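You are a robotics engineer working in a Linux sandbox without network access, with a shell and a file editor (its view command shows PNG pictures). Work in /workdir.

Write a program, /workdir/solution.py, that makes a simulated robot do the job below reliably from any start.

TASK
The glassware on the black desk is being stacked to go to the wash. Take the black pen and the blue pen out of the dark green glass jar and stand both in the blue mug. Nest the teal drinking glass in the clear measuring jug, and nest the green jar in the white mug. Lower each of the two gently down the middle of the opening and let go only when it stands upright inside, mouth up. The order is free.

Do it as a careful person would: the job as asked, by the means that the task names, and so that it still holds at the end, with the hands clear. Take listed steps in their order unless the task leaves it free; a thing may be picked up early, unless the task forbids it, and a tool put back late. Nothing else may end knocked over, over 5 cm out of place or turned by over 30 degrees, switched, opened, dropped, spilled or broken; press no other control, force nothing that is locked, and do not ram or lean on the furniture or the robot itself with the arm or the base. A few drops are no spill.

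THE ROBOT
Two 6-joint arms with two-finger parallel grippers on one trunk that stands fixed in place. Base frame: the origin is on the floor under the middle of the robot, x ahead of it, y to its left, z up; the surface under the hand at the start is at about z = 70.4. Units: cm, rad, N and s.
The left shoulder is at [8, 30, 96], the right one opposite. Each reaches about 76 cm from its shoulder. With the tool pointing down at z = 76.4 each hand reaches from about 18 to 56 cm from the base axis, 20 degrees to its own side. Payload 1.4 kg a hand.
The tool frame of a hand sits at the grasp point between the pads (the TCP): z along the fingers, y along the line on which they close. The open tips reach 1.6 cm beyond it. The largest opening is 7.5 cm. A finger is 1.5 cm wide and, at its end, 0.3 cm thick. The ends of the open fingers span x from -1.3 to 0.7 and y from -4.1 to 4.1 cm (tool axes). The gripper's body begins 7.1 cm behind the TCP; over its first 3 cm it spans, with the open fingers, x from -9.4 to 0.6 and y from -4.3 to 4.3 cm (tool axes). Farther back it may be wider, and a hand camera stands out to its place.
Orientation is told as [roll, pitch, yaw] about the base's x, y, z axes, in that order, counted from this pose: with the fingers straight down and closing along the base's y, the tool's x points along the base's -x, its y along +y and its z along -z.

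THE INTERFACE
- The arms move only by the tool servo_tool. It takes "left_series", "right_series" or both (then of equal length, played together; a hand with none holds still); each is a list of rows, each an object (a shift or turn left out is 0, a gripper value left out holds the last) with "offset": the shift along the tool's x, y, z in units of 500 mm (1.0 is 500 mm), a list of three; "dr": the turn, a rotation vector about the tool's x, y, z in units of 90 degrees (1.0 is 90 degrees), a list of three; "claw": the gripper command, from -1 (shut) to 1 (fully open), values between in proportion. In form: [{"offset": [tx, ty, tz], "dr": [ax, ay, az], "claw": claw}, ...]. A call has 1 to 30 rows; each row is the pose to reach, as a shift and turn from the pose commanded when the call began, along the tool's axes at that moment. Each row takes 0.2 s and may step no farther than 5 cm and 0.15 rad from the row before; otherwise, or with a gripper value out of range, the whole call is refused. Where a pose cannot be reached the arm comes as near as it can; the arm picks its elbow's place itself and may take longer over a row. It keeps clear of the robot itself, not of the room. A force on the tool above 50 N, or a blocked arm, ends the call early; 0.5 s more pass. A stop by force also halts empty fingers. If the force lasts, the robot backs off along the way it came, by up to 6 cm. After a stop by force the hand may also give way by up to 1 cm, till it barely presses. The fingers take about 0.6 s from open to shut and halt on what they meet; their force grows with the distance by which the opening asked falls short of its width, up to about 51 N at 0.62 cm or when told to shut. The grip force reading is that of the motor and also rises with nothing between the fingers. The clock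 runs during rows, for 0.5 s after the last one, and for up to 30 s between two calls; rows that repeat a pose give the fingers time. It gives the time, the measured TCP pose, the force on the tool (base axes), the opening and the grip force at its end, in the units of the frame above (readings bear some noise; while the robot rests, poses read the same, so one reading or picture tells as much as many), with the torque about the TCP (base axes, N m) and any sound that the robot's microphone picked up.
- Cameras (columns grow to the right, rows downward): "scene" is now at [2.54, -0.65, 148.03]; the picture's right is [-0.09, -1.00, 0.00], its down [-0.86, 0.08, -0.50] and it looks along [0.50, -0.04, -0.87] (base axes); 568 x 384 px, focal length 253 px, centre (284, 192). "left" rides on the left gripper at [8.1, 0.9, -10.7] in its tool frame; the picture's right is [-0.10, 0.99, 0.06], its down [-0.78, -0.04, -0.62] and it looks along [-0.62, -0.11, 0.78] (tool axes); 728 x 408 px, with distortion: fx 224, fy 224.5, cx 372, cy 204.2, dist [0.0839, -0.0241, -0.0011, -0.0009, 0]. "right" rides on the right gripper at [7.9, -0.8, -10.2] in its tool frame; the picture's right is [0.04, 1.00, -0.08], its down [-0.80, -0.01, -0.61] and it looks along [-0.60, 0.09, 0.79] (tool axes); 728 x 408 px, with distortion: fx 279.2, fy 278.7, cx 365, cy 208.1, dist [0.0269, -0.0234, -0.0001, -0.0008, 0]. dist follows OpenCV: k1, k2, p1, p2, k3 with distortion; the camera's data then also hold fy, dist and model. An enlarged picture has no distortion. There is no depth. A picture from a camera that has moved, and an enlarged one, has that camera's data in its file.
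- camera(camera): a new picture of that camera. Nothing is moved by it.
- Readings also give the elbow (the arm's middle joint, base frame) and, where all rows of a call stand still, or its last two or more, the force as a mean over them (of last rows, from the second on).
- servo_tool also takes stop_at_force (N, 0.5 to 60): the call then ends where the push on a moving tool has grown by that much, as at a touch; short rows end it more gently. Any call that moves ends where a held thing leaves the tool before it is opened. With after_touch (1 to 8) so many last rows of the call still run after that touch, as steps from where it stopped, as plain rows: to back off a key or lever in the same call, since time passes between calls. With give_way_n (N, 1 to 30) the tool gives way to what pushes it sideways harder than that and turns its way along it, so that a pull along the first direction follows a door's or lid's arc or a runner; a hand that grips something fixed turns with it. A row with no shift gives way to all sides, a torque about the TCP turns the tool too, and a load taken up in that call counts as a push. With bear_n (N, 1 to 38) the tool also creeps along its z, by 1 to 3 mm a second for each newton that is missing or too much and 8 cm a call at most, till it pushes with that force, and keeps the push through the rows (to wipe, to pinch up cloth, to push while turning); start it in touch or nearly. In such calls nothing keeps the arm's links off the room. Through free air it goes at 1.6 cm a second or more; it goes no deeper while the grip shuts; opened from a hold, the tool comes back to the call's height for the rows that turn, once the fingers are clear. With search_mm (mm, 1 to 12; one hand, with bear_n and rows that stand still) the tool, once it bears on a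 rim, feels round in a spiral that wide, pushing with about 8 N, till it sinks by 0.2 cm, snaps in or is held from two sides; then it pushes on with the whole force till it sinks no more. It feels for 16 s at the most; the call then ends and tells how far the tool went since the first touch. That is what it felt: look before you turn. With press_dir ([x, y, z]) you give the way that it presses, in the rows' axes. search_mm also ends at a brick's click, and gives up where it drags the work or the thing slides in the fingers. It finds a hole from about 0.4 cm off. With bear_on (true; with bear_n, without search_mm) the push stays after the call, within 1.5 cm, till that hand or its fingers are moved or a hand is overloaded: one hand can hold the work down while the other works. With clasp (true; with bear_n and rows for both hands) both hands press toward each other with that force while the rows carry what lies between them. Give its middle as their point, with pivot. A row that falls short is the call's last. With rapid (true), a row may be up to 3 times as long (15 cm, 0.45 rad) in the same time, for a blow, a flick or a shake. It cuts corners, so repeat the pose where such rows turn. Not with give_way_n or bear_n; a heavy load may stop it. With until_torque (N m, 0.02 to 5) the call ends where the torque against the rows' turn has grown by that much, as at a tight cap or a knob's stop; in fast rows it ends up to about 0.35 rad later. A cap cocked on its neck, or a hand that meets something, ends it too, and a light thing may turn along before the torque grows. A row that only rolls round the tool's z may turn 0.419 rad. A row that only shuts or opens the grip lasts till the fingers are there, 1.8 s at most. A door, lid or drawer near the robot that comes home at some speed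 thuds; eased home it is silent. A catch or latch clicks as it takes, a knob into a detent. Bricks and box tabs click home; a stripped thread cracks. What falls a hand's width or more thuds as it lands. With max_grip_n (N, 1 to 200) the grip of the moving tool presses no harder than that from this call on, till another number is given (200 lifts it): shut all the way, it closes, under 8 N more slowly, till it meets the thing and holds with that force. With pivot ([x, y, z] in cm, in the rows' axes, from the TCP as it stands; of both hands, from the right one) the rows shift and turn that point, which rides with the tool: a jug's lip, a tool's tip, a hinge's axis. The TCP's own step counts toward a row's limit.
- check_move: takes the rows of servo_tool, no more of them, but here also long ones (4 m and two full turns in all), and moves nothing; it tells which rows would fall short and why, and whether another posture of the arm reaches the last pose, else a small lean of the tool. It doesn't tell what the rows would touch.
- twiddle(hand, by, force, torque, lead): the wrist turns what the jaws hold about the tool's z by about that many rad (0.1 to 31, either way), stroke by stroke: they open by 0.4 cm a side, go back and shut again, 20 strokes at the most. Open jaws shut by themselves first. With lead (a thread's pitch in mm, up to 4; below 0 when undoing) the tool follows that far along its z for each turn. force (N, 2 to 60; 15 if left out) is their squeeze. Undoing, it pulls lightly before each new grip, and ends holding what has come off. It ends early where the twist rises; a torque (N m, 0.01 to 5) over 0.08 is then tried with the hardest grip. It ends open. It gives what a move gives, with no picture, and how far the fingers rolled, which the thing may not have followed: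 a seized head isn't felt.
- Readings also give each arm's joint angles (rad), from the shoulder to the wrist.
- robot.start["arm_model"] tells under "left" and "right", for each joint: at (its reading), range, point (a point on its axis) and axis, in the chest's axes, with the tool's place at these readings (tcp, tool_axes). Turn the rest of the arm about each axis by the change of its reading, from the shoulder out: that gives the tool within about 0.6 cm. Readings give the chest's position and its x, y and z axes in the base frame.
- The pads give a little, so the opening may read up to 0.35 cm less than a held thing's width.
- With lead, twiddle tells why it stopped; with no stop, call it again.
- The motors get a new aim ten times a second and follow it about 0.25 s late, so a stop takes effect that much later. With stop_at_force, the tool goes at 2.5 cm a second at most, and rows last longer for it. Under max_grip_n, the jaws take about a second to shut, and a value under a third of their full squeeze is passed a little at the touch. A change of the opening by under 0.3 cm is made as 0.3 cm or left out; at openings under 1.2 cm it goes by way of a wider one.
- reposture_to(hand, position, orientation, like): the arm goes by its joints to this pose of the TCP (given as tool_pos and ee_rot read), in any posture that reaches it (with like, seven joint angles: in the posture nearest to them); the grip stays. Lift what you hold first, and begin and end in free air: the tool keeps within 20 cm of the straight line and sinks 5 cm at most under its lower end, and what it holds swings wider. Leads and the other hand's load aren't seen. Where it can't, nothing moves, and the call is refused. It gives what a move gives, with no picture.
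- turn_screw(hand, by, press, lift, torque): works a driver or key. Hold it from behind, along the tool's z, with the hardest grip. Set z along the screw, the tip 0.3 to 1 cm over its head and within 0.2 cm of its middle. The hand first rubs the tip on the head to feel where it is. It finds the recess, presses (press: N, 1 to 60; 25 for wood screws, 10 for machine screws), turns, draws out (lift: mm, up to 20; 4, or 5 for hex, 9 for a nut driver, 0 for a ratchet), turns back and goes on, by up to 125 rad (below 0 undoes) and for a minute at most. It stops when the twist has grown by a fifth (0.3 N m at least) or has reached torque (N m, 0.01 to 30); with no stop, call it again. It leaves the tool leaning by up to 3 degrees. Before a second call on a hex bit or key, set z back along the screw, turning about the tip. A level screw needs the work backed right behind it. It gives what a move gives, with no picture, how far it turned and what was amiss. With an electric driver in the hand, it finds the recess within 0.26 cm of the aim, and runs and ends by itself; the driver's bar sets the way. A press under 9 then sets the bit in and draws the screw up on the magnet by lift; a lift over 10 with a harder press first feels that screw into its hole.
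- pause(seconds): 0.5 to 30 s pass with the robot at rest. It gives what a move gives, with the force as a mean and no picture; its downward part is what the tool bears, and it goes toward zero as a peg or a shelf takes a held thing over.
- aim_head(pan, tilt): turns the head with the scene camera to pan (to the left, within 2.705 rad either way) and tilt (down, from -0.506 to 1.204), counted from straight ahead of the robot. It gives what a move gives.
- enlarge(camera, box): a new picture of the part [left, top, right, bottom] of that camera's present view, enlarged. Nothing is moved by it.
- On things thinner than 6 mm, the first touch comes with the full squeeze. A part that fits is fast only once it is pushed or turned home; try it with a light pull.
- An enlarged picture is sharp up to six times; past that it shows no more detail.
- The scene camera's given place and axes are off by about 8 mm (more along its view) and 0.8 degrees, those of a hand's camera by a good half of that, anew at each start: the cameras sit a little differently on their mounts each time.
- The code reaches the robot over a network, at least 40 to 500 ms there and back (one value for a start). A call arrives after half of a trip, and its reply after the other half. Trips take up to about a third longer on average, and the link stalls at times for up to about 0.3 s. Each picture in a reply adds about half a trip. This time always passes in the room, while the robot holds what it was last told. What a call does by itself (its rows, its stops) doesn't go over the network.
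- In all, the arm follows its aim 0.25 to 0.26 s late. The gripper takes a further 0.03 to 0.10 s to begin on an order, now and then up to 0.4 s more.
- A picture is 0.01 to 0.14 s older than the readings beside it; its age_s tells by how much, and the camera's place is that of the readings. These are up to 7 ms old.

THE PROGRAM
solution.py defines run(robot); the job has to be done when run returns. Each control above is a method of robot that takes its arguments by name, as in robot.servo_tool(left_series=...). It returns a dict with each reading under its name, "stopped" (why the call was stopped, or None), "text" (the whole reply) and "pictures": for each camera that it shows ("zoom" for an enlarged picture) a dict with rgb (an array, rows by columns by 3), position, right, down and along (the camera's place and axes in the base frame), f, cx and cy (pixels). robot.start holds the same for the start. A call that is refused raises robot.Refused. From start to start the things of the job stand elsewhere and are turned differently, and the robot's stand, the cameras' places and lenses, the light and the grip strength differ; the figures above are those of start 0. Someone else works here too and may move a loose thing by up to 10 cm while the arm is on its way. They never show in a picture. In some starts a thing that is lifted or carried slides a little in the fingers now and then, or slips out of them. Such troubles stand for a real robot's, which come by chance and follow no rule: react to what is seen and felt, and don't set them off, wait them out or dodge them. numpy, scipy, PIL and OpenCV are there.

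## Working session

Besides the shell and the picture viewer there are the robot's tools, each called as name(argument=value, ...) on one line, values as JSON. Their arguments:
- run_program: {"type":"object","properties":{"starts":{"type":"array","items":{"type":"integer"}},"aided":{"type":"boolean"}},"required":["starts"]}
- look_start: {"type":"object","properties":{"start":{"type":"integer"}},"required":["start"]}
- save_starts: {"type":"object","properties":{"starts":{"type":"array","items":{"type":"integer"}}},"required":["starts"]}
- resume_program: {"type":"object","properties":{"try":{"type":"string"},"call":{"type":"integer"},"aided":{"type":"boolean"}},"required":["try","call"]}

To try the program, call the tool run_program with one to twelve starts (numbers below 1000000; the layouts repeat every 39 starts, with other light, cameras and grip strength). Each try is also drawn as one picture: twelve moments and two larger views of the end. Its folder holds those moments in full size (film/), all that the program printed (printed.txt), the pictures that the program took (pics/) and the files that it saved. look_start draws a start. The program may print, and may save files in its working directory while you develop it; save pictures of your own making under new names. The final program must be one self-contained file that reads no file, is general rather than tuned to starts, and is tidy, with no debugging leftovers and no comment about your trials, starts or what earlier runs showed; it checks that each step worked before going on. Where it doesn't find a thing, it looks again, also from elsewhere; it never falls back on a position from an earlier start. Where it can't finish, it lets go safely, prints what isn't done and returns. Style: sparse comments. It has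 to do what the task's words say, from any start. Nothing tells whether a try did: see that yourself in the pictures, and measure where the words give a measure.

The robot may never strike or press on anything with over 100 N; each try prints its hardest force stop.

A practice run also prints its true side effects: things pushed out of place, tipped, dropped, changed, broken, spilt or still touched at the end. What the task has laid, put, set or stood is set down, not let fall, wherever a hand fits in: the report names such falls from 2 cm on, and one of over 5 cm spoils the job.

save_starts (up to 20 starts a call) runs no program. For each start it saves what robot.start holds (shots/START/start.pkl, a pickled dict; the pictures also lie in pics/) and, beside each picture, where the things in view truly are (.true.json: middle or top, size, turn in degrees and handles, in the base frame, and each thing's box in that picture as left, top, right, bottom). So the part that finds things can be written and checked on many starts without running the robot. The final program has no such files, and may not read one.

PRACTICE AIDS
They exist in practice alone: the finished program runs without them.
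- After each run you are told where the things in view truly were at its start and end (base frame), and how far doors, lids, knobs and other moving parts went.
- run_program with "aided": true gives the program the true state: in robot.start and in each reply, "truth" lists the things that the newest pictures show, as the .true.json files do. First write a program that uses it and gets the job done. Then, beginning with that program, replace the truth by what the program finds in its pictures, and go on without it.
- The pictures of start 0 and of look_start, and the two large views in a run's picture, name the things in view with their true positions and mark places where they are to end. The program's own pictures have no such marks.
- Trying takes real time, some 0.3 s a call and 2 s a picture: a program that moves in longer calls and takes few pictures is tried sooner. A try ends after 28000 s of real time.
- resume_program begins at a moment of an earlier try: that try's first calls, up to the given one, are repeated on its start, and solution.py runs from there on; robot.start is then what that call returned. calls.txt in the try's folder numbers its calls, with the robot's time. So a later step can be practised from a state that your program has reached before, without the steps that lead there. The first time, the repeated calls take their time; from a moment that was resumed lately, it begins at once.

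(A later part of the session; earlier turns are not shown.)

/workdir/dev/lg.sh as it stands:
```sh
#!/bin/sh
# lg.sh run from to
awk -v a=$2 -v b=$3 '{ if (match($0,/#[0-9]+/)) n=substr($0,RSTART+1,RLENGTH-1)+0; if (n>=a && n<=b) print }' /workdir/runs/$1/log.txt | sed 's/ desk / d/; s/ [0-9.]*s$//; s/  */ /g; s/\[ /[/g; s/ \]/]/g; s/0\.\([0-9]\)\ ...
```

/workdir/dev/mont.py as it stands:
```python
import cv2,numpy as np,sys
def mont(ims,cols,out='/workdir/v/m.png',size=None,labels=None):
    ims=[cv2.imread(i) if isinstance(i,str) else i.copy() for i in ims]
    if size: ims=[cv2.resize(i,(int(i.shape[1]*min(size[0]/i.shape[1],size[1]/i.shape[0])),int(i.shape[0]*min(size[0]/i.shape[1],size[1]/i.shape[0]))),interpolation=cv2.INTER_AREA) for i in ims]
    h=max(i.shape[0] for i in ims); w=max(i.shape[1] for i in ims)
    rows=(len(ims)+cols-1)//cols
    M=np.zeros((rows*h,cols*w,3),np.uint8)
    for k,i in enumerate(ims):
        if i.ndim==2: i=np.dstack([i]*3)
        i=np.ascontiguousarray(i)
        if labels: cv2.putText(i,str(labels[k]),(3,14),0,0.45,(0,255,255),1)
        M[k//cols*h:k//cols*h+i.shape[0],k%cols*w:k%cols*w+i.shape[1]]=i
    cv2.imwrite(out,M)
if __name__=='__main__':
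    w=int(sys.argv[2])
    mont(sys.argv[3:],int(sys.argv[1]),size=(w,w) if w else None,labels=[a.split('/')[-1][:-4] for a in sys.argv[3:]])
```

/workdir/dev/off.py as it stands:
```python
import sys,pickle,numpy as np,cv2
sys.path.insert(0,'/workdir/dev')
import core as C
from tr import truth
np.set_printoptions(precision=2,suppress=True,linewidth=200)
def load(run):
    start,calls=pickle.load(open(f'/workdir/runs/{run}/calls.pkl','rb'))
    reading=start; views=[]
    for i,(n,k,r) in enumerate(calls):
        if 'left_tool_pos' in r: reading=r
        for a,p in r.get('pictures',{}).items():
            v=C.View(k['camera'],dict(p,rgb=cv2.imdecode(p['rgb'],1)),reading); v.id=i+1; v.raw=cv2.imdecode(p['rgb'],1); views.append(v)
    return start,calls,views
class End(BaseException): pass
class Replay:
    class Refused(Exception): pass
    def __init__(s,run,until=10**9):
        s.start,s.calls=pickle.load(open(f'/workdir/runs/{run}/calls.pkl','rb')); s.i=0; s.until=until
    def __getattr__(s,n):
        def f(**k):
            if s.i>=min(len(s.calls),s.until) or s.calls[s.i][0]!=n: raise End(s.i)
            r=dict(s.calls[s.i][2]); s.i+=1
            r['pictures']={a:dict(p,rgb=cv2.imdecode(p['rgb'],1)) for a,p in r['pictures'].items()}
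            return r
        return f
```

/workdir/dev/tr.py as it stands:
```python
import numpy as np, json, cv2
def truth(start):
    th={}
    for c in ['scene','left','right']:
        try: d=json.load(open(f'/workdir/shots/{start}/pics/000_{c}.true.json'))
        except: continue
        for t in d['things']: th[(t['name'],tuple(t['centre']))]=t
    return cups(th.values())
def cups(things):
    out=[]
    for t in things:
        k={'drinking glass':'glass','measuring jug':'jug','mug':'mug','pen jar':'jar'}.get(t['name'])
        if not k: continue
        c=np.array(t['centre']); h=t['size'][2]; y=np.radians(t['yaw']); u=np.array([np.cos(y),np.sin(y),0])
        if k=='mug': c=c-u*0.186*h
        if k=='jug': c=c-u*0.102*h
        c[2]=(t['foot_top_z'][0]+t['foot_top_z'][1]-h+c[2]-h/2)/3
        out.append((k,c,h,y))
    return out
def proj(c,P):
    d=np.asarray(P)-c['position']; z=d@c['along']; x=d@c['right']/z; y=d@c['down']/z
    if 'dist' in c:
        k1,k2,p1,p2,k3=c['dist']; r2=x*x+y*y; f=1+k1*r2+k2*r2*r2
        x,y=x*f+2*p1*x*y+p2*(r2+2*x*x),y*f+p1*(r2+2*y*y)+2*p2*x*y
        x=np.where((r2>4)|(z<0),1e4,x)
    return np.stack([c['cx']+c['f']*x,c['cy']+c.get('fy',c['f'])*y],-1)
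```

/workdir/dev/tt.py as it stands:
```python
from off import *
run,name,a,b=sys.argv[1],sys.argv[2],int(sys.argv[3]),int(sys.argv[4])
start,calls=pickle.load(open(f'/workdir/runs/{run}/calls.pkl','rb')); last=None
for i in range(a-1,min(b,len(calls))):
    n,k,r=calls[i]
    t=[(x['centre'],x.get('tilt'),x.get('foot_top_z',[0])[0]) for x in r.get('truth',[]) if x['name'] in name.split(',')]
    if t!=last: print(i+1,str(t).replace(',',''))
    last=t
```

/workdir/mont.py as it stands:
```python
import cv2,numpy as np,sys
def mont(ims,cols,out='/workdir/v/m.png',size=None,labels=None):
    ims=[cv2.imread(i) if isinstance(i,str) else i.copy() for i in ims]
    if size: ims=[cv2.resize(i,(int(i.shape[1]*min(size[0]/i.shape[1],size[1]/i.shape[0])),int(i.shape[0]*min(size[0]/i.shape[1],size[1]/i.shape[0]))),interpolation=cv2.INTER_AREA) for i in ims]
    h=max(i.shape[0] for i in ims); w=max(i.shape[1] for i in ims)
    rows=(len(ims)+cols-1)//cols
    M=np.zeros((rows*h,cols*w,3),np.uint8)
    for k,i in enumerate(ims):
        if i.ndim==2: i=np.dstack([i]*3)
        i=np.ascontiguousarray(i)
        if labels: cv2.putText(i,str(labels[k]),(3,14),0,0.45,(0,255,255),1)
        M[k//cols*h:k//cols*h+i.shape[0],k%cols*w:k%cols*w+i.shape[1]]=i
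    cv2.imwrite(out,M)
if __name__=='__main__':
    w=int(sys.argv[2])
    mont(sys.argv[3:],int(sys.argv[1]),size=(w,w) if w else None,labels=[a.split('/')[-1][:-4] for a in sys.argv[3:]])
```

run_program(starts=[11,30], aided=true)

```text
start 11: the program ran to its end; ended at 380 s after 287 calls; force stops 0; side effects: none; picture: runs/017_start11/film.png
truly, at the start (base frame, cm): pen middle [63.1, 50.8, 87.0], turned 167.0 degrees; mug middle [52.5, 41.8, 83.3], turned 92.0 degrees; pen middle [65.1, 48.5, 87.0], turned -174.0 degrees; drinking glass middle [68.7, 5.2, 85.1], turned -38.0 degrees; measuring jug middle [59.3, 18.4, 85.9], turned -48.0 degrees; pen jar middle [63.7, 48.7, 84.6], turned -36.0 degrees; mug middle [39.9, 31.8, 83.3], turned -159.0 degrees; synthesizer high d key middle [23.5, 59.7, 89.5], turned to -0.0 degrees (shut 0.0, open 4.0); synthesizer high c key middle [21.8, 61.6, 89.5], turned to -0.0 degrees (shut 0.0, open 4.0); synthesizer high e key middle [25.2, 57.8, 89.5], turned to -0.0 degrees (shut 0.0, open 4.0); synthesizer mid b key middle [20.1, 63.5, 89.5], turned to -0.0 degrees (shut 0.0, open 4.0); synthesizer high f key middle [27.0, 56.0, 89.5], turned to -0.0 degrees (shut 0.0, open 4.0); synthesizer mid a key middle [18.4, 65.4, 89.5], turned to -0.0 degrees (shut 0.0, open 4.0); synthesizer high g key middle [28.7, 54.1, 89.5], turned to -0.0 degrees (shut 0.0, open 4.0); synthesizer high c sharp key middle [26.1, 63.8, 90.5], turned to -0.0 degrees (shut 0.0, open 4.0); synthesizer high d sharp key middle [27.8, 61.9, 90.5], turned to -0.0 degrees (shut 0.0, open 4.0)
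truly, at the end (base frame, cm): pen middle [55.5, 40.5, 86.8], turned 148.0 degrees; mug middle [52.5, 41.9, 83.3], turned 92.0 degrees; pen middle [50.8, 40.2, 86.0], turned -157.0 degrees; drinking glass middle [58.7, 19.5, 85.6], turned -63.0 degrees; measuring jug middle [59.3, 18.4, 85.9], turned -48.0 degrees; pen jar middle [41.7, 32.5, 85.3], turned -49.0 degrees; mug middle [39.9, 31.8, 83.3], turned -159.0 degrees; synthesizer high b key middle [32.1, 50.3, 89.5], turned to -0.0 degrees (shut 0.0, open 4.0); synthesizer high a key middle [30.4, 52.2, 89.5], turned to -0.0 degrees (shut 0.0, open 4.0); synthesizer high g key middle [28.7, 54.1, 89.5], turned to -0.0 degrees (shut 0.0, open 4.0); synthesizer high a sharp key middle [34.6, 54.4, 90.5], turned to -0.0 degrees (shut 0.0, open 4.0); synthesizer high f key middle [27.0, 56.0, 89.5], turned to -0.0 degrees (shut 0.0, open 4.0); synthesizer high g sharp key middle [32.9, 56.2, 90.5], turned to -0.0 degrees (shut 0.0, open 4.0); synthesizer high f sharp key middle [31.2, 58.1, 90.5], turned to -0.0 degrees (shut 0.0, open 4.0); synthesizer high e key middle [25.2, 57.8, 89.5], turned to -0.0 degrees (shut 0.0, open 4.0); synthesizer high d key middle [23.5, 59.7, 89.5], turned to -0.0 degrees (shut 0.0, open 4.0)
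truly, parts that move: synthesizer high d key turns from 0 (shut) to 4 (open) degrees: -0 at the start, -0 to -0 on the way, -0 at the end; synthesizer high c key turns from 0 (shut) to 4 (open) degrees: -0 at the start, -0 to -0 on the way, -0 at the end; synthesizer high e key turns from 0 (shut) to 4 (open) degrees: -0 at the start, -0 to -0 on the way, -0 at the end; synthesizer mid b key turns from 0 (shut) to 4 (open) degrees: -0 at the start, -0 to -0 on the way, -0 at the end; synthesizer high f key turns from 0 (shut) to 4 (open) degrees: -0 at the start, -0 to -0 on the way, -0 at the end; synthesizer mid a key turns from 0 (shut) to 4 (open) degrees: -0 at the start, -0 to -0 on the way, -0 at the end; synthesizer high g key turns from 0 (shut) to 4 (open) degrees: -0 at the start, -0 to -0 on the way, -0 at the end; synthesizer high c sharp key turns from 0 (shut) to 4 (open) degrees: -0 at the start, -0 to -0 on the way, -0 at the end
>> #287 Done.

start 30: the program ran to its end; ended at 448 s after 306 calls; force stops 0; side effects: none; picture: runs/017_start30/film.png
truly, at the start (base frame, cm): pen middle [62.1, 50.7, 88.0], turned -170.0 degrees; mug middle [47.1, 38.0, 84.2], turned -13.0 degrees; pen middle [58.5, 50.3, 88.0], turned -153.0 degrees; drinking glass middle [63.8, -4.4, 86.7], turned 159.0 degrees; measuring jug middle [55.1, 8.7, 87.6], turned 53.0 degrees; pen jar middle [60.1, 51.9, 85.5], turned -138.0 degrees; mug middle [34.0, 27.7, 84.2], turned 3.0 degrees; synthesizer high e key middle [19.4, 56.6, 90.3], turned to -0.0 degrees (shut 0.0, open 4.0); synthesizer high d key middle [17.8, 58.5, 90.3], turned to -0.0 degrees (shut 0.0, open 4.0); synthesizer high f key middle [21.0, 54.6, 90.3], turned to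 -0.0 degrees (shut 0.0, open 4.0); synthesizer high c key middle [16.2, 60.5, 90.3], turned to -0.0 degrees (shut 0.0, open 4.0); synthesizer high g key middle [22.6, 52.6, 90.3], turned to -0.0 degrees (shut 0.0, open 4.0); synthesizer high d sharp key middle [22.1, 60.5, 91.3], turned to -0.0 degrees (shut 0.0, open 4.0); synthesizer mid b key middle [14.6, 62.4, 90.3], turned to -0.0 degrees (shut 0.0, open 4.0); synthesizer high c sharp key middle [20.5, 62.4, 91.3], turned to -0.0 degrees (shut 0.0, open 4.0); synthesizer high f sharp key middle [25.4, 56.5, 91.3], turned to -0.0 degrees (shut 0.0, open 4.0)
truly, at the end (base frame, cm): pen middle [48.1, 38.7, 87.7], turned 172.0 degrees; mug middle [47.1, 38.0, 84.2], turned -13.0 degrees; pen middle [42.8, 39.6, 87.7], turned 167.0 degrees; drinking glass middle [54.6, 7.9, 87.2], turned -175.0 degrees; measuring jug middle [55.2, 8.3, 87.6], turned 55.0 degrees; pen jar middle [32.1, 27.6, 86.2], turned -142.0 degrees; mug middle [34.0, 27.7, 84.2], turned 3.0 degrees; synthesizer high b key middle [25.9, 48.7, 90.3], turned to -0.0 degrees (shut 0.0, open 4.0); synthesizer high a key middle [24.3, 50.7, 90.3], turned to -0.0 degrees (shut 0.0, open 4.0); synthesizer high a sharp key middle [28.6, 52.6, 91.3], turned to -0.0 degrees (shut 0.0, open 4.0); synthesizer high g key middle [22.6, 52.6, 90.3], turned to -0.0 degrees (shut 0.0, open 4.0); synthesizer high g sharp key middle [27.0, 54.6, 91.3], turned to -0.0 degrees (shut 0.0, open 4.0); synthesizer high f key middle [21.0, 54.6, 90.3], turned to -0.0 degrees (shut 0.0, open 4.0); synthesizer high f sharp key middle [25.4, 56.5, 91.3], turned to -0.0 degrees (shut 0.0, open 4.0); synthesizer volume knob middle [33.4, 59.1, 95.5], turned to 0.0 degrees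 (shut 0.0, open 270.0); synthesizer high e key middle [19.4, 56.6, 90.3], turned to -0.0 degrees (shut 0.0, open 4.0)
truly, parts that move: synthesizer high e key turns from 0 (shut) to 4 (open) degrees: -0 at the start, -0 to -0 on the way, -0 at the end; synthesizer high d key turns from 0 (shut) to 4 (open) degrees: -0 at the start, -0 to -0 on the way, -0 at the end; synthesizer high f key turns from 0 (shut) to 4 (open) degrees: -0 at the start, -0 to -0 on the way, -0 at the end; synthesizer high c key turns from 0 (shut) to 4 (open) degrees: -0 at the start, -0 to -0 on the way, -0 at the end; synthesizer high g key turns from 0 (shut) to 4 (open) degrees: -0 at the start, -0 to -0 on the way, -0 at the end; synthesizer high d sharp key turns from 0 (shut) to 4 (open) degrees: -0 at the start, -0 to -0 on the way, -0 at the end; synthesizer mid b key turns from 0 (shut) to 4 (open) degrees: -0 at the start, -0 to -0 on the way, -0 at the end; synthesizer high c sharp key turns from 0 (shut) to 4 (open) degrees: -0 at the start, -0 to -0 on the way, -0 at the end
>> #44 the teal glass has been moved
>> #306 Done.
```

```bash
cd /workdir/dev; cat > sm.sh <<'E'
#!/bin/sh
# short summary of runs
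for d in /workdir/runs/$1; do echo "== $(basename $d) $(grep -o 'real [0-9]*s' $d/log.txt) grips: $(grep 'grip #' $d/log.txt | awk '$4==0 {printf "%s/%.0f ",$6,$7}') pens: $(grep '^  pen #' $d/log.txt | awk '{printf "%s%.0f ",substr($3,3,1),100*$5}')"; done
E
sh sm.sh '017*'; python3 ins.py '017*' | awk '{split($6,a,"/"); if (a[1]<2 || $4=="j") print}' | cut -c1-90
```

```text
== 017_start11 real 659s grips: 0.42/60 1.08/26 1.06/29 0.6/10  pens: u75 a67 a61 a55 a59 u73 u67 a66 u59 u66 a57 u67 a55 
== 017_start30 real 778s grips: 0.69/10 1.08/23 1.08/25 0.57/7  pens: u71 a69 u66 u44 u68 a73 a69 u76 a46 u73 a45 u73 a43 
017  11 89 g z 1.0/1.0 true [ 0.02  0.07] err [-0.07 -0.06] tilt 0.1/1
017  11 95 g z -0.0/-0.1 true [ 0.32  0.07] err [-0.08 -0.04] tilt 0.9/1
017  11 228 j z 10.8/10.9 true [-0.78  0.05] err [-0.07 -0.15] tilt 1.7/2
017  11 236 j z 9.3/9.4 true [ 0.12  0.35] err [-0.10 -0.14] tilt 0.8/1
017  11 240 j z 9.4/9.5 true [ 0.02  0.05] err [-0.12 -0.10] tilt 0.4/1
017  11 243 j z 9.4/9.5 true [ 0.02  0.05] err [-0.12 -0.10] tilt 0.4/1
017  11 249 j z 7.0/7.1 true [ 0.12  0.15] err [-0.15 -0.17] tilt 0.3/1
017  11 254 j z 4.3/4.4 true [ 0.02  0.15] err [-0.08 -0.09] tilt 0.9/1
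017  11 260 j z 0.9/0.9 true [ 0.02  0.05] err [-0.08 -0.17] tilt 0.8/0
017  11 266 j z -0.3/-0.3 true [ 0.02  0.05] err [-0.05 -0.01] tilt 0.8/0
017  30 109 g z 0.8/0.9 true [ 0.33  0.66] err [ 0.01  0.07] tilt 0.1/1
017  30 115 g z 0.1/0.2 true [ 0.53  0.76] err [-0.02  0.10] tilt 0.7/1
017  30 242 j z 11.7/11.6 true [ 0.54 -0.00] err [-0.05 -0.15] tilt 1.5/1
017  30 248 j z 9.4/9.4 true [ 0.14  0.10] err [ 0.01 -0.00] tilt 1.8/0
017  30 252 j z 9.6/9.6 true [-0.06 -0.20] err [ 0.02 -0.03] tilt 1.2/2
017  30 257 j z 9.6/9.6 true [-0.06  0.30] err [-0.01 -0.08] tilt 0.8/1
017  30 261 j z 9.5/9.6 true [-0.06 -0.00] err [-0.01 -0.01] tilt 0.1/1
017  30 267 j z 7.3/7.3 true [ 0.04  0.10] err [-0.03 -0.05] tilt 0.4/1
017  30 272 j z 4.3/4.5 true [ 0.04  0.10] err [-0.01 -0.04] tilt 0.1/1
017  30 278 j z 1.0/1.1 true [ 0.04  0.10] err [ 0.03  0.01] tilt 0.6/1
017  30 284 j z -0.3/-0.3 true [ 0.04  0.10] err [ 0.01 -0.04] tilt 0.2/1
```

run_program(starts=[1,8,9,17,21,36], aided=true)

```text
start 1: the program ran to its end; ended at 386 s after 290 calls; force stops 0; side effects: none; picture: runs/018_start1/film.png
truly, at the start (base frame, cm): pen middle [73.8, 36.7, 84.5], turned 161.0 degrees; mug middle [50.9, 24.3, 81.0], turned -2.0 degrees; pen middle [75.1, 39.3, 84.6], turned -164.0 degrees; drinking glass middle [51.3, -2.2, 83.0], turned -79.0 degrees; measuring jug middle [38.3, 8.4, 83.8], turned -92.0 degrees; pen jar middle [74.5, 37.9, 82.3], turned 173.0 degrees; mug middle [49.4, 36.0, 81.0], turned 161.0 degrees; computer mouse middle [35.7, -30.7, 78.1], turned -34.0 degrees; note block middle [53.0, -23.5, 79.9], turned -114.0 degrees; synthesizer high b key middle [48.9, 51.8, 86.8], turned to -0.0 degrees (shut 0.0, open 4.0); synthesizer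 high a key middle [49.1, 54.2, 86.8], turned to -0.0 degrees (shut 0.0, open 4.0); laptop middle [53.1, -51.0, 80.9], turned -124.0 degrees; synthesizer high a sharp key middle [53.4, 52.7, 87.8], turned to -0.0 degrees (shut 0.0, open 4.0); laptop riser middle [53.1, -51.0, 78.2], turned -124.0 degrees; synthesizer high g key middle [49.3, 56.6, 86.8], turned to -0.0 degrees (shut 0.0, open 4.0); synthesizer high g sharp key middle [53.6, 55.1, 87.8], turned to -0.0 degrees (shut 0.0, open 4.0)
truly, at the end (base frame, cm): pen middle [47.6, 24.7, 83.5], turned 111.0 degrees; mug middle [50.8, 24.3, 81.0], turned -1.0 degrees; pen middle [50.3, 24.9, 83.5], turned 164.0 degrees; drinking glass middle [38.5, 9.7, 83.4], turned -67.0 degrees; measuring jug middle [38.3, 8.4, 83.8], turned -92.0 degrees; pen jar middle [50.7, 35.5, 83.0], turned -180.0 degrees; mug middle [49.0, 36.2, 81.0], turned 158.0 degrees; computer mouse middle [35.7, -30.7, 78.1], turned -34.0 degrees; synthesizer high b key middle [48.9, 51.8, 86.8], turned to -0.0 degrees (shut 0.0, open 4.0); synthesizer high a key middle [49.1, 54.2, 86.8], turned to -0.0 degrees (shut 0.0, open 4.0); synthesizer high g key middle [49.3, 56.6, 86.8], turned to -0.0 degrees (shut 0.0, open 4.0); synthesizer high a sharp key middle [53.4, 52.7, 87.8], turned to -0.0 degrees (shut 0.0, open 4.0); note block middle [53.0, -23.5, 79.9], turned -114.0 degrees; synthesizer high g sharp key middle [53.6, 55.1, 87.8], turned to -0.0 degrees (shut 0.0, open 4.0); synthesizer high f key middle [49.4, 59.1, 86.8], turned to -0.0 degrees (shut 0.0, open 4.0); synthesizer high f sharp key middle [53.8, 57.6, 87.8], turned to -0.0 degrees (shut 0.0, open 4.0)
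truly, parts that move: synthesizer high b key turns from 0 (shut) to 4 (open) degrees: -0 at the start, -0 to -0 on the way, -0 at the end; synthesizer high a key turns from 0 (shut) to 4 (open) degrees: -0 at the start, -0 to -0 on the way, -0 at the end; synthesizer high a sharp key turns from 0 (shut) to 4 (open) degrees: -0 at the start, -0 to -0 on the way, -0 at the end; synthesizer high g key turns from 0 (shut) to 4 (open) degrees: -0 at the start, -0 to -0 on the way, -0 at the end; synthesizer high g sharp key turns from 0 (shut) to 4 (open) degrees: -0 at the start, -0 to -0 on the way, -0 at the end; laptop enter button slides from 0 (shut) to 3 (open) mm: -0 at the start, -0 to -0 on the way, -0 at the end; synthesizer high f key turns from 0 (shut) to 4 (open) degrees: -0 at the start, -0 to -0 on the way, -0 at the end; synthesizer high f sharp key turns from 0 (shut) to 4 (open) degrees: -0 at the start, -0 to -0 on the way, -0 at the end
>> #290 Done.

start 8: the program ran to its end; ended at 376 s after 329 calls; force stops 0; side effects: none; picture: runs/018_start8/film.png
truly, at the start (base frame, cm): pen middle [68.6, 1.1, 86.2], turned 120.0 degrees; mug middle [54.6, 15.0, 82.5], turned -22.0 degrees; pen middle [72.0, 1.3, 86.2], turned 106.0 degrees; drinking glass middle [49.6, -28.1, 84.9], turned -65.0 degrees; measuring jug middle [47.2, -2.8, 85.7], turned -3.0 degrees; pen jar middle [70.3, 1.9, 83.8], turned 4.0 degrees; mug middle [38.6, 20.3, 82.5], turned -93.0 degrees; synthesizer high b key middle [47.0, 33.6, 88.4], turned to -0.0 degrees (shut 0.0, open 4.0); synthesizer high a key middle [46.8, 36.0, 88.4], turned to -0.0 degrees (shut 0.0, open 4.0); synthesizer high e key middle [46.2, 43.5, 88.4], turned to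 -0.0 degrees (shut 0.0, open 4.0); synthesizer high a sharp key middle [51.4, 35.2, 89.4], turned to -0.0 degrees (shut 0.0, open 4.0); synthesizer high d key middle [46.0, 45.9, 88.4], turned to -0.0 degrees (shut 0.0, open 4.0); computer mouse middle [49.1, -48.3, 79.4], turned -85.0 degrees; synthesizer high c key middle [45.8, 48.4, 88.4], turned to -0.0 degrees (shut 0.0, open 4.0); studio rack gain knob middle [43.5, 45.9, 76.1], turned to 0.0 degrees (shut 0.0, open 270.0); note pad middle [61.7, -29.5, 78.3], turned -116.0 degrees
truly, at the end (base frame, cm): pen middle [54.3, 16.4, 85.0], turned 161.0 degrees; mug middle [54.7, 15.0, 82.5], turned -22.0 degrees; pen middle [55.6, 14.6, 86.0], turned 120.0 degrees; drinking glass middle [46.1, -2.7, 85.4], turned -49.0 degrees; measuring jug middle [47.2, -2.9, 85.7], turned -3.0 degrees; pen jar middle [39.2, 22.1, 84.5], turned 3.0 degrees; mug middle [39.1, 20.3, 82.5], turned -93.0 degrees; synthesizer high b key middle [47.0, 33.6, 88.4], turned to -0.0 degrees (shut 0.0, open 4.0); synthesizer high a key middle [46.8, 36.0, 88.4], turned to -0.0 degrees (shut 0.0, open 4.0); synthesizer high g key middle [46.6, 38.5, 88.4], turned to -0.0 degrees (shut 0.0, open 4.0); synthesizer high f key middle [46.4, 41.0, 88.4], turned to -0.0 degrees (shut 0.0, open 4.0); synthesizer high e key middle [46.2, 43.5, 88.4], turned to -0.0 degrees (shut 0.0, open 4.0); synthesizer high d key middle [46.0, 45.9, 88.4], turned to -0.0 degrees (shut 0.0, open 4.0); synthesizer high a sharp key middle [51.4, 35.2, 89.4], turned to -0.0 degrees (shut 0.0, open 4.0); synthesizer high g sharp key middle [51.2, 37.6, 89.4], turned to -0.0 degrees (shut 0.0, open 4.0); synthesizer high f sharp key middle [51.0, 40.1, 89.4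], turned to -0.0 degrees (shut 0.0, open 4.0)
truly, parts that move: synthesizer high b key turns from 0 (shut) to 4 (open) degrees: -0 at the start, -0 to -0 on the way, -0 at the end; synthesizer high a key turns from 0 (shut) to 4 (open) degrees: -0 at the start, -0 to -0 on the way, -0 at the end; synthesizer high e key turns from 0 (shut) to 4 (open) degrees: -0 at the start, -0 to -0 on the way, -0 at the end; synthesizer high a sharp key turns from 0 (shut) to 4 (open) degrees: -0 at the start, -0 to -0 on the way, -0 at the end; synthesizer high d key turns from 0 (shut) to 4 (open) degrees: -0 at the start, -0 to -0 on the way, -0 at the end; synthesizer high c key turns from 0 (shut) to 4 (open) degrees: -0 at the start, -0 to -0 on the way, -0 at the end; studio rack gain knob turns from 0 (shut) to 270 (open) degrees: 0 at the start, 0 to 0 on the way, 0 at the end; synthesizer mid b key turns from 0 (shut) to 4 (open) degrees: -0 at the start, -0 to -0 on the way, -0 at the end
>> #182 the blue mug has been moved
>> #199 lost sight of the blue mug
>> #208 the blue mug has been moved
>> #225 lost sight of the blue mug
>> #329 Done.

start 9: the program ran to its end; ended at 622 s after 491 calls; force stops 0; side effects: none; picture: runs/018_start9/film.png
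truly, at the start (base frame, cm): 
truly, at the end (base frame, cm): pen middle [56.8, 2.2, 84.7], turned 10.0 degrees; mug middle [55.0, 2.5, 82.2], turned -142.0 degrees; pen middle [57.7, 2.9, 84.6], turned 72.0 degrees; drinking glass middle [45.3, -13.8, 84.2], turned 91.0 degrees; measuring jug middle [46.6, -13.8, 84.5], turned 6.0 degrees; pen jar middle [38.9, 2.3, 84.2], turned 64.0 degrees; mug middle [38.8, 4.1, 82.2], turned 93.0 degrees; synthesizer high b key middle [47.3, 26.2, 88.3], turned to -0.0 degrees (shut 0.0, open 4.0); synthesizer high a key middle [47.3, 28.7, 88.3], turned to -0.0 degrees (shut 0.0, open 4.0); synthesizer high g key middle [47.3, 31.2, 88.3], turned to -0.0 degrees (shut 0.0, open 4.0); synthesizer high f key middle [47.3, 33.7, 88.3], turned to -0.0 degrees (shut 0.0, open 4.0); synthesizer high e key middle [47.3, 36.2, 88.3], turned to -0.0 degrees (shut 0.0, open 4.0); synthesizer high d key middle [47.3, 38.6, 88.3], turned to -0.0 degrees (shut 0.0, open 4.0); synthesizer high a sharp key middle [51.8, 27.5, 89.2], turned to -0.0 degrees (shut 0.0, open 4.0); synthesizer high g sharp key middle [51.8, 29.9, 89.2], turned to -0.0 degrees (shut 0.0, open 4.0); synthesizer high c key middle [47.3, 41.1, 88.3], turned to -0.0 degrees (shut 0.0, open 4.0)
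truly, parts that move: synthesizer high g key turns from 0 (shut) to 4 (open) degrees: -0 at the start, -0 to -0 on the way, -0 at the end; synthesizer high f key turns from 0 (shut) to 4 (open) degrees: -0 at the start, -0 to -0 on the way, -0 at the end; synthesizer high a key turns from 0 (shut) to 4 (open) degrees: -0 at the start, -0 to -0 on the way, -0 at the end; synthesizer high e key turns from 0 (shut) to 4 (open) degrees: -0 at the start, -0 to -0 on the way, -0 at the end; synthesizer high b key turns from 0 (shut) to 4 (open) degrees: -0 at the start, -0 to -0 on the way, -0 at the end; synthesizer mid b key turns from 0 (shut) to 4 (open) degrees: -0 at the start, -0 to -0 on the way, -0 at the end; synthesizer high f sharp key turns from 0 (shut) to 4 (open) degrees: -0 at the start, -0 to -0 on the way, -0 at the end; synthesizer high g sharp key turns from 0 (shut) to 4 (open) degrees: -0 at the start, -0 to -0 on the way, -0 at the end
>> #251 the green jar caught in the white mug
>> #284 the green jar caught in the white mug
>> #314 the green jar caught in the white mug
>> #353 the green jar caught in the white mug
>> #385 the green jar caught in the white mug
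>> #491 Done.

start 17: the program ran to its end; ended at 432 s after 283 calls; force stops 0; side effects: none; picture: runs/018_start17/film.png
truly, at the start (base frame, cm): pen middle [59.0, 25.5, 76.4], turned -151.0 degrees; mug middle [48.7, 12.7, 73.0], turned 97.0 degrees; pen middle [59.8, 22.1, 76.4], turned 13.0 degrees; drinking glass middle [44.1, -20.6, 75.1], turned -81.0 degrees; measuring jug middle [40.8, -6.3, 75.9], turned -75.0 degrees; pen jar middle [59.8, 23.7, 74.2], turned 160.0 degrees; mug middle [45.5, 23.6, 73.0], turned -178.0 degrees; computer mouse middle [42.8, -37.7, 70.3], turned -30.0 degrees; note block middle [57.8, -33.0, 72.3], turned -70.0 degrees; synthesizer mid a key middle [38.0, 52.2, 78.2], turned to -0.0 degrees (shut 0.0, open 4.0); synthesizer mid g key middle [37.8, 54.4, 78.2], turned to -0.0 degrees (shut 0.0, open 4.0); synthesizer mid b key middle [38.3, 50.0, 78.2], turned to -0.0 degrees (shut 0.0, open 4.0); synthesizer mid f key middle [37.5, 56.6, 78.2], turned to -0.0 degrees (shut 0.0, open 4.0); synthesizer high c key middle [38.6, 47.8, 78.2], turned to -0.0 degrees (shut 0.0, open 4.0); synthesizer mid e key middle [37.2, 58.8, 78.2], turned to -0.0 degrees (shut 0.0, open 4.0); synthesizer high d key middle [38.8, 45.6, 78.2], turned to -0.0 degrees (shut 0.0, open 4.0)
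truly, at the end (base frame, cm): pen middle [50.7, 12.9, 76.2], turned 147.0 degrees; mug middle [48.7, 12.7, 73.0], turned 97.0 degrees; pen middle [50.2, 10.8, 75.3], turned -15.0 degrees; drinking glass middle [40.6, -4.8, 75.5], turned -53.0 degrees; measuring jug middle [40.8, -6.3, 75.9], turned -75.0 degrees; pen jar middle [47.2, 23.7, 74.9], turned 149.0 degrees; mug middle [45.5, 23.7, 73.0], turned -178.0 degrees; synthesizer high b key middle [40.2, 34.7, 78.2], turned to -0.0 degrees (shut 0.0, open 4.0); synthesizer high a key middle [39.9, 36.9, 78.2], turned to -0.0 degrees (shut 0.0, open 4.0); synthesizer high g key middle [39.6, 39.1, 78.2], turned to -0.0 degrees (shut 0.0, open 4.0); synthesizer high f key middle [39.4, 41.3, 78.2], turned to -0.0 degrees (shut 0.0, open 4.0); synthesizer high a sharp key middle [44.0, 36.3, 79.1], turned to -0.0 degrees (shut 0.0, open 4.0); synthesizer high g sharp key middle [43.7, 38.4, 79.1], turned to -0.0 degrees (shut 0.0, open 4.0); synthesizer high e key middle [39.1, 43.4, 78.2], turned to -0.0 degrees (shut 0.0, open 4.0); synthesizer high f sharp key middle [43.5, 40.6, 79.1], turned to -0.0 degrees (shut 0.0, open 4.0); synthesizer high d key middle [38.8, 45.6, 78.2], turned to -0.0 degrees (shut 0.0, open 4.0)
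truly, parts that move: synthesizer mid a key turns from 0 (shut) to 4 (open) degrees: -0 at the start, -0 to -0 on the way, -0 at the end; synthesizer mid g key turns from 0 (shut) to 4 (open) degrees: -0 at the start, -0 to -0 on the way, -0 at the end; synthesizer mid b key turns from 0 (shut) to 4 (open) degrees: -0 at the start, -0 to -0 on the way, -0 at the end; synthesizer mid f key turns from 0 (shut) to 4 (open) degrees: -0 at the start, -0 to -0 on the way, -0 at the end; synthesizer high c key turns from 0 (shut) to 4 (open) degrees: -0 at the start, -0 to -0 on the way, -0 at the end; synthesizer mid e key turns from 0 (shut) to 4 (open) degrees: -0 at the start, -0 to -0 on the way, -0 at the end; synthesizer high d key turns from 0 (shut) to 4 (open) degrees: -0 at the start, -0 to -0 on the way, -0 at the end; synthesizer high b key turns from 0 (shut) to 4 (open) degrees: -0 at the start, -0 to -0 on the way, -0 at the end
>> #283 Done.

start 21: the program ran to its end; ended at 426 s after 298 calls; force stops 0; side effects: none; picture: runs/018_start21/film.png
truly, at the start (base frame, cm): pen middle [63.5, -60.3, 85.2], turned -136.0 degrees; mug middle [65.7, -39.3, 81.7], turned 28.0 degrees; pen middle [66.2, -61.0, 85.2], turned -85.0 degrees; drinking glass middle [22.7, -68.8, 84.1], turned 50.0 degrees; measuring jug middle [37.2, -55.4, 84.9], turned -45.0 degrees; pen jar middle [65.4, -60.4, 82.9], turned -166.0 degrees; mug middle [42.8, -38.1, 81.7], turned -150.0 degrees; computer mouse middle [5.4, -77.8, 79.0], turned -130.0 degrees; note block middle [24.0, -84.6, 81.1], turned 104.0 degrees; coiled data cable middle [55.3, -60.5, 77.3]; book middle [-19.4, -72.8, 73.6], turned -44.0 degrees; book middle [-19.6, -72.0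, 70.3], turned -47.0 degrees
truly, at the end (base frame, cm): pen middle [65.7, -40.0, 84.0], turned -97.0 degrees; mug middle [65.9, -39.4, 81.7], turned 28.0 degrees; pen middle [65.8, -42.4, 85.0], turned -37.0 degrees; drinking glass middle [36.4, -54.3, 84.6], turned 72.0 degrees; measuring jug middle [37.2, -55.4, 84.9], turned -45.0 degrees; pen jar middle [44.5, -37.3, 83.6], turned 174.0 degrees; mug middle [42.9, -37.9, 81.7], turned -157.0 degrees
truly, parts that move: monitor power button slides from 0 (shut) to 3 (open) mm: -0 at the start, -0 to -0 on the way, -0 at the end; synthesizer high a sharp key turns from 0 (shut) to 4 (open) degrees: -0 at the start, -0 to -0 on the way, -0 at the end; synthesizer high b key turns from 0 (shut) to 4 (open) degrees: -0 at the start, -0 to -0 on the way, -0 at the end; synthesizer volume knob turns from 0 (shut) to 270 (open) degrees: 0 at the start, 0 to 0 on the way, 0 at the end; synthesizer tempo knob turns from 0 (shut) to 270 (open) degrees: 0 at the start, 0 to 0 on the way, 0 at the end; synthesizer high a key turns from 0 (shut) to 4 (open) degrees: -0 at the start, -0 to -0 on the way, -0 at the end; synthesizer high g sharp key turns from 0 (shut) to 4 (open) degrees: -0 at the start, -0 to -0 on the way, -0 at the end; synthesizer high g key turns from 0 (shut) to 4 (open) degrees: -0 at the start, -0 to -0 on the way, -0 at the end
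>> #298 Done.

start 36: the program ran to its end; ended at 635 s after 354 calls; force stops 0; side effects: none; picture: runs/018_start36/film.png
truly, at the start (base frame, cm): pen middle [73.4, 0.4, 88.4], turned -55.0 degrees; mug middle [52.6, 10.9, 84.5], turned 54.0 degrees; pen middle [70.2, 2.9, 88.4], turned -64.0 degrees; drinking glass middle [37.4, -38.0, 86.7], turned 144.0 degrees; measuring jug middle [40.3, -15.4, 87.6], turned -74.0 degrees; pen jar middle [72.4, 2.0, 85.8], turned 75.0 degrees; mug middle [36.5, 7.3, 84.5], turned 155.0 degrees; synthesizer high b key middle [44.4, 28.7, 90.4], turned to -0.0 degrees (shut 0.0, open 4.0); synthesizer high a key middle [44.5, 31.2, 90.4], turned to -0.0 degrees (shut 0.0, open 4.0); synthesizer high g key middle [44.7, 33.7, 90.4], turned to -0.0 degrees (shut 0.0, open 4.0); studio rack phantom switch middle [41.8, 35.3, 77.2], turned to -0.0 degrees (shut 0.0, open 50.0); synthesizer high d key middle [45.1, 41.3, 90.4], turned to -0.0 degrees (shut 0.0, open 4.0); synthesizer high a sharp key middle [49.0, 29.6, 91.4], turned to -0.0 degrees (shut 0.0, open 4.0); synthesizer high g sharp key middle [49.2, 32.2, 91.4], turned to -0.0 degrees (shut 0.0, open 4.0); synthesizer high f sharp key middle [49.3, 34.7, 91.4], turned to -0.0 degrees (shut 0.0, open 4.0); studio rack gain knob middle [42.6, 41.6, 77.8], turned to 0.0 degrees (shut 0.0, open 270.0)
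truly, at the end (base frame, cm): pen middle [50.9, 7.9, 87.1], turned -80.0 degrees; mug middle [52.6, 10.9, 84.5], turned 54.0 degrees; pen middle [53.1, 9.1, 87.1], turned -57.0 degrees; drinking glass middle [40.2, -13.3, 87.2], turned -174.0 degrees; measuring jug middle [40.3, -15.4, 87.6], turned -74.0 degrees; pen jar middle [38.4, 6.2, 86.6], turned 70.0 degrees; mug middle [36.7, 7.0, 84.5], turned 155.0 degrees; synthesizer high b key middle [44.4, 28.7, 90.4], turned to -0.0 degrees (shut 0.0, open 4.0); synthesizer high a key middle [44.5, 31.2, 90.4], turned to -0.0 degrees (shut 0.0, open 4.0); synthesizer high g key middle [44.7, 33.7, 90.4], turned to -0.0 degrees (shut 0.0, open 4.0); synthesizer high f key middle [44.8, 36.2, 90.4], turned to -0.0 degrees (shut 0.0, open 4.0); synthesizer high a sharp key middle [49.0, 29.6, 91.4], turned to -0.0 degrees (shut 0.0, open 4.0); synthesizer high e key middle [45.0, 38.7, 90.4], turned to -0.0 degrees (shut 0.0, open 4.0); synthesizer high g sharp key middle [49.2, 32.2, 91.4], turned to -0.0 degrees (shut 0.0, open 4.0); synthesizer high f sharp key middle [49.3, 34.7, 91.4], turned to -0.0 degrees (shut 0.0, open 4.0); synthesizer high d key middle [45.1, 41.3, 90.4], turned to -0.0 degrees (shut 0.0, open 4.0)
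truly, parts that move: synthesizer high b key turns from 0 (shut) to 4 (open) degrees: -0 at the start, -0 to -0 on the way, -0 at the end; synthesizer high a key turns from 0 (shut) to 4 (open) degrees: -0 at the start, -0 to -0 on the way, -0 at the end; synthesizer high g key turns from 0 (shut) to 4 (open) degrees: -0 at the start, -0 to -0 on the way, -0 at the end; studio rack phantom switch turns from 0 (shut) to 50 (open) degrees: -0 at the start, -0 to -0 on the way, -0 at the end; synthesizer high d key turns from 0 (shut) to 4 (open) degrees: -0 at the start, -0 to -0 on the way, -0 at the end; synthesizer high a sharp key turns from 0 (shut) to 4 (open) degrees: -0 at the start, -0 to -0 on the way, -0 at the end; synthesizer high g sharp key turns from 0 (shut) to 4 (open) degrees: -0 at the start, -0 to -0 on the way, -0 at the end; synthesizer high f sharp key turns from 0 (shut) to 4 (open) degrees: -0 at the start, -0 to -0 on the way, -0 at the end
>> #161 the black pen is out of reach
>> #174 the black pen is out of reach
>> #185 the black pen is out of reach
>> #198 the black pen is out of reach
>> #209 the black pen is out of reach
>> #354 Done.
```

```bash
cd /workdir/dev && sh sm.sh '018*' | cut -c1-260; python3 ins.py '018*9' | grep ' j ' | head -14 | cut -c1-90; sh lg.sh 018_start9 205 251 | grep -v -e nudge -e 'obs #' -e settled -e 'pen #' | cut -c1-120
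```

```text
== 018_start1 real 738s grips: 0.46/58 1.09/24 1.06/23 1.06/58  pens: u64 a68 a60 a62 a54 u73 u59 a51 u61 u64 a60 u66 a60 
== 018_start17 real 798s grips: 0.51/45 0.97/29 0.97/29 0.47/56  pens: u62 a47 u64 u37 u67 a46 a60 u66 a53 u63 a46 u62 a52 
== 018_start21 real 784s grips: 0.54/54 0.99/27 1.02/24 0.87/21  pens: u66 a63 a59 a62 a66 u75 u66 a63 u54 u70 a61 u70 a60 
== 018_start36 real 1097s grips: 0.58/50 1.12/23 0.71/23 1.12/24  pens: u74 a50 u66 u43 u65 a48 u64 a50 u63 a50 u63 a50 u63 a52 u64 a53 a70 u62 a50 u60 a47 
== 018_start8 real 750s grips: 0.53/52 1.1/25 1.03/26 1.03/25 1.03/25 1.03/25 1.03/26 0.99/50  pens: u50 a52 a63 a41 a52 u69 u67 a52 a40 a40 u62 u67 a49 u53 a48 
== 018_start9 real 1163s grips: 0.45/56 0.98/31 1.05/28 0.73/15 0.73/15 0.73/15 0.73/15 0.73/14 0.73/15 0.94/53  pens: u65 a48 u61 u48 u69 a57 a56 u69 a42 u42 a57 u65 a57 
018   9 229 j z 10.3/10.1 true [-1.15 -0.33] err [ 0.06  0.06] tilt 5.1/2
018   9 237 j z 9.4/9.4 true [-0.05 -0.13] err [ 0.17  0.37] tilt 1.2/3
018   9 245 j z 9.2/9.2 true [-0.25 -0.43] err [ 0.22  0.43] tilt 0.6/4
018   9 251 j z 7.4/7.0 true [-0.25 -0.43] err [ 0.99  0.18] tilt 6.4/4
018   9 257 j z 12.8/13.0 true [-0.15 -0.63] err [ 0.28  0.72] tilt 1.6/4
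018   9 264 j z 10.9/11.3 true [-0.95 -0.63] err [ 0.42  0.97] tilt 2.1/2
018   9 271 j z 9.5/9.9 true [-0.25 -0.93] err [ 0.26  0.84] tilt 0.8/1
018   9 276 j z 9.4/9.9 true [-0.35 -0.93] err [ 0.33  0.96] tilt 0.2/0
018   9 284 j z 8.1/8.5 true [ 0.25 -1.53] err [ 0.30  1.01] tilt 2.2/2
018   9 290 j z 14.0/14.3 true [ 0.15 -1.33] err [ 0.05  0.40] tilt 4.9/1
018   9 297 j z 11.0/11.1 true [-0.55 -0.13] err [ 0.21  0.74] tilt 3.1/4
018   9 302 j z 9.2/9.5 true [-0.25 -0.73] err [ 0.31  0.83] tilt 0.7/1
018   9 306 j z 9.2/9.7 true [-0.25 -0.83] err [ 0.21  0.81] tilt 0.2/1
018   9 314 j z 8.1/8.5 true [ 0.45 -1.43] err [ 0.21  0.98] tilt 1.9/2
 . #205 plan jar left 29.2 1.15 -1 2.4 0.0
 . #205 plan jar right 186.5 1.4 1 2.4 0.0
 route left [27. 32. 106.] [33. 27. 103.] [56. 6. 102.] [71. 5. 93.] head -0.55 pitch 1.15
 . #210 confirm ['jar'] 0 (np.float64(0.7692307692307693), [])
 . #210 confirm ['jar'] 0.5 (np.float64(0.752051282051282), [])
 . #212 descend [0.01 0.04 -0.02] [0.01 -0.07 1.2] [0.2, 0.3, 1.9]
 . #213 descend [-0. -0.07 -0.34] [0.04 -0.12 1.11] [-0.8, -0.6, 1.7]
 . #214 descend [0.01 0.08 -0.4] [0.04 -0.07 0.75] [3.5, -1.5, 2.2]
 grip #216 left 0 -> 0.73 15.2
 . #221 confirm ['jar'] 0 (np.float64(0.7796610169491526), [])
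 . #221 confirm ['jar'] 0.5 (np.float64(0.7557142857142857), [])
 . #221 held jar [34.18 5.19 2.75] [2.57 0.16 -0.] [0.02 0.38 0.18 0.04 -0.01 12.08] 0.73
 route left [71. 5. 93.] [65. 5. 109.] [51. 4. 112.] [37. 1. 101.] head -0.70 pitch 1.16
 route right [27. -32. 106.] [27. -30. 106.] [27. -28. 106.] [27. -26. 106.] head 0.98 pitch 0.69
 . #229 confirm ['jar', 'white'] 0 (np.float64(0.8650793650793651), [])
 . #229 confirm ['jar', 'white'] 0.5 (np.float64(0.8203937007874016), [])
 . #229 confirm ['jar', 'white'] 1 (np.float64(0.7574603174603174), [])
 . #229 held jar [-1.61 -0.41 10.26] [-1.31 4.97 0.] [-0.79 -0.67 0.02 -0.02 0.04 12.08] 0.73
 . #237 held jar [0.09 0.12 9.43] [-1.15 0.32 0.] [-0.84 -0.39 0.05 -0.04 0.05 12.08] 0.73
 . #245 held jar [-0.03 -0.06 9.25] [-0.57 0. 0.] [-0.77 -0.41 0.06 -0.05 0.04 12.09] 0.73
 . #246 descend [-0.04 0.03 0.21] [-0.56 0.54 -1.04] [-0.5, 0.6, -0.5]
 . #247 descend [-0. -0.06 0.04] [-0.58 0.48 -0.99] [0.6, 0.5, 1.6]
 . #248 descend [0.02 -0.06 0.01] [-0.57 0.44 -0.96] [0.1, 1.2, 0.6]
 . #251 confirm ['jar', 'white'] 0 (np.float64(0.8390804597701149), [])
 . #251 confirm ['jar', 'white'] 0.5 (np.float64(0.8550574712643678), [])
 . #251 held jar [1.36 -0.52 7.43] [-2.59 -5.82 0.] [0.71 -0.65 0.41 -0.07 -0.07 12.08] 0.73
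>> #251 the green jar caught in the white mug
```

```bash
cd /workdir && sh dev/lg.sh 018_start8 176 183 | grep -v -e nudge | cut -c1-130 | head -12; python3 dev/mont.py 3 520 runs/018_start8/v/{180,181,182}.jpg runs/018_start9/v/{249,250,251}.jpg; grep -e 'pen #' -e 'plan bl' runs/018_start36/log.txt | head -16 | cut -c1-125 | sed 's/  */ /g'; cd dev; python3 tt.py 018_start36 pen 150 161
```

```text
 obs #176 scene f1388 glass:1.00/13 blue:.95/56 white:1.00/9 jar:1.00/19 jug:.54/13 d77.75
 obs #177 right f1047 glass:1.00/21 white:.94/48 jar:.84/31 jug:.76/17 d77.74 [-0.5 0.8 1. -0.2 -0.9 0.9]
 obs #178 left f216 d77.74 [-0. -0.2 0.2 -0.1 -0. 0.]
 pen #176 black pen 0.52 [53.79 16.47 78.76 56.97 15.44 93.62] lean 13 [(11.6, 19), (0.0, 0), (0.0, 0)]
 . #178 plan jar left 35.0 1.1 -1 2.4 0.0
 . #178 plan jar right 600.6 1.4 -1 2.4 0.0
 . #178 stand 9.6 0.84 2.36 0.17
 route left [70. 3. 106.] [66. 3. 107.] [60. 4. 107.] [50. 18. 104.] head 0.54 pitch 1.35
 obs #180 scene f1067 glass:.81/16 blue:.73/15 jar:.94/48 jug:.64/14 d77.74
 obs #181 right f730 glass:.95/21 white:.94/48 jar:.77/48 jug:.82/17 d77.74 [-0.5 0.8 1. -0.2 -0.9 0.9]
 obs #182 left f271 jar:1.00/13 d77.76 [0.1 -0.4 0.7 -0.5 -0.5 -0.2]
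 obs #180 scene f1067 glass:.81/16 blue:.73/15 jar:.94/48 jug:.64/14 d77.74
 pen #106 blue pen 0.74 [70.07 2.75 80.42 69.7 2.87 96.44] lean 1 [(9.6, 12), (9.4, 12), (9.6, 12), (9.2, 12), (9.0, 12)]
 pen #106 black pen 0.50 [73.21 0.23 80.42 73.2 0.33 96.44] lean 0 [(7.5, 15), (0.8, 12), (-4.6, 13), (9.5, 14), (11.2, 1
 . #112 plan blue pen left 19.7 [-0.15 1.1 1.9 0.15 1.19]
 . #112 plan black pen left 183.6 [-0. 1.5 1.9 0.3 1.49]
 . #112 plan blue pen right 994.8 [-0. 1.5 1.9 0.15 1.52]
 . #112 plan black pen right 1372.1 [-0.15 1.7 1.9 0. 1.08]
 pen #117 blue pen 0.66 [70.24 3. 80.4 69.87 3.11 96.42] lean 1 [(10.0, 12)] 0.0s
 pen #137 blue pen 0.43 [ 51.6 9.08 92.35 53.85 6.98 108.08] lean 11 [(5.3, 11), (2.1, 3), (5.0, 9)] 0.2s
 pen #151 blue pen 0.65 [50.07 11.49 80.47 55.63 4.69 93.91] lean 33 [(13.9, 20), (8.6, 11), (10.3, 16)] 0.3s
 pen #155 black pen 0.48 [73.38 0.35 80.39 73.35 0.21 96.44] lean 0 [(7.4, 15), (0.5, 12), (0.0, 0), (9.3, 14), (11.1, 14)
 . #161 plan black pen left 458.0 [-0.15 1.4 1.9 0.15 1.37]
 . #161 plan black pen right 1362.1 [-0.15 1.7 1.9 0. 1.11]
 pen #164 blue pen 0.64 [50.22 11.51 80.48 55.64 4.58 93.91] lean 33 [(14.4, 20), (8.4, 11), (9.7, 16)] 0.3s
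 pen #168 black pen 0.50 [73.64 0.27 80.38 73.59 0.09 96.44] lean 1 [(7.2, 15), (2.3, 12), (0.0, 0), (8.7, 14), (11.1, 14)
 . #174 plan black pen left 461.5 [-0.3 1.5 1.9 0.15 1.46]
 . #174 plan black pen right 1368.2 [-0.15 1.9 1.1 0.15 1.29]
150 [([73.4 0.4 88.4] 0 80.4) ([52.4 8.3 87.0] 35 80.1)]
```

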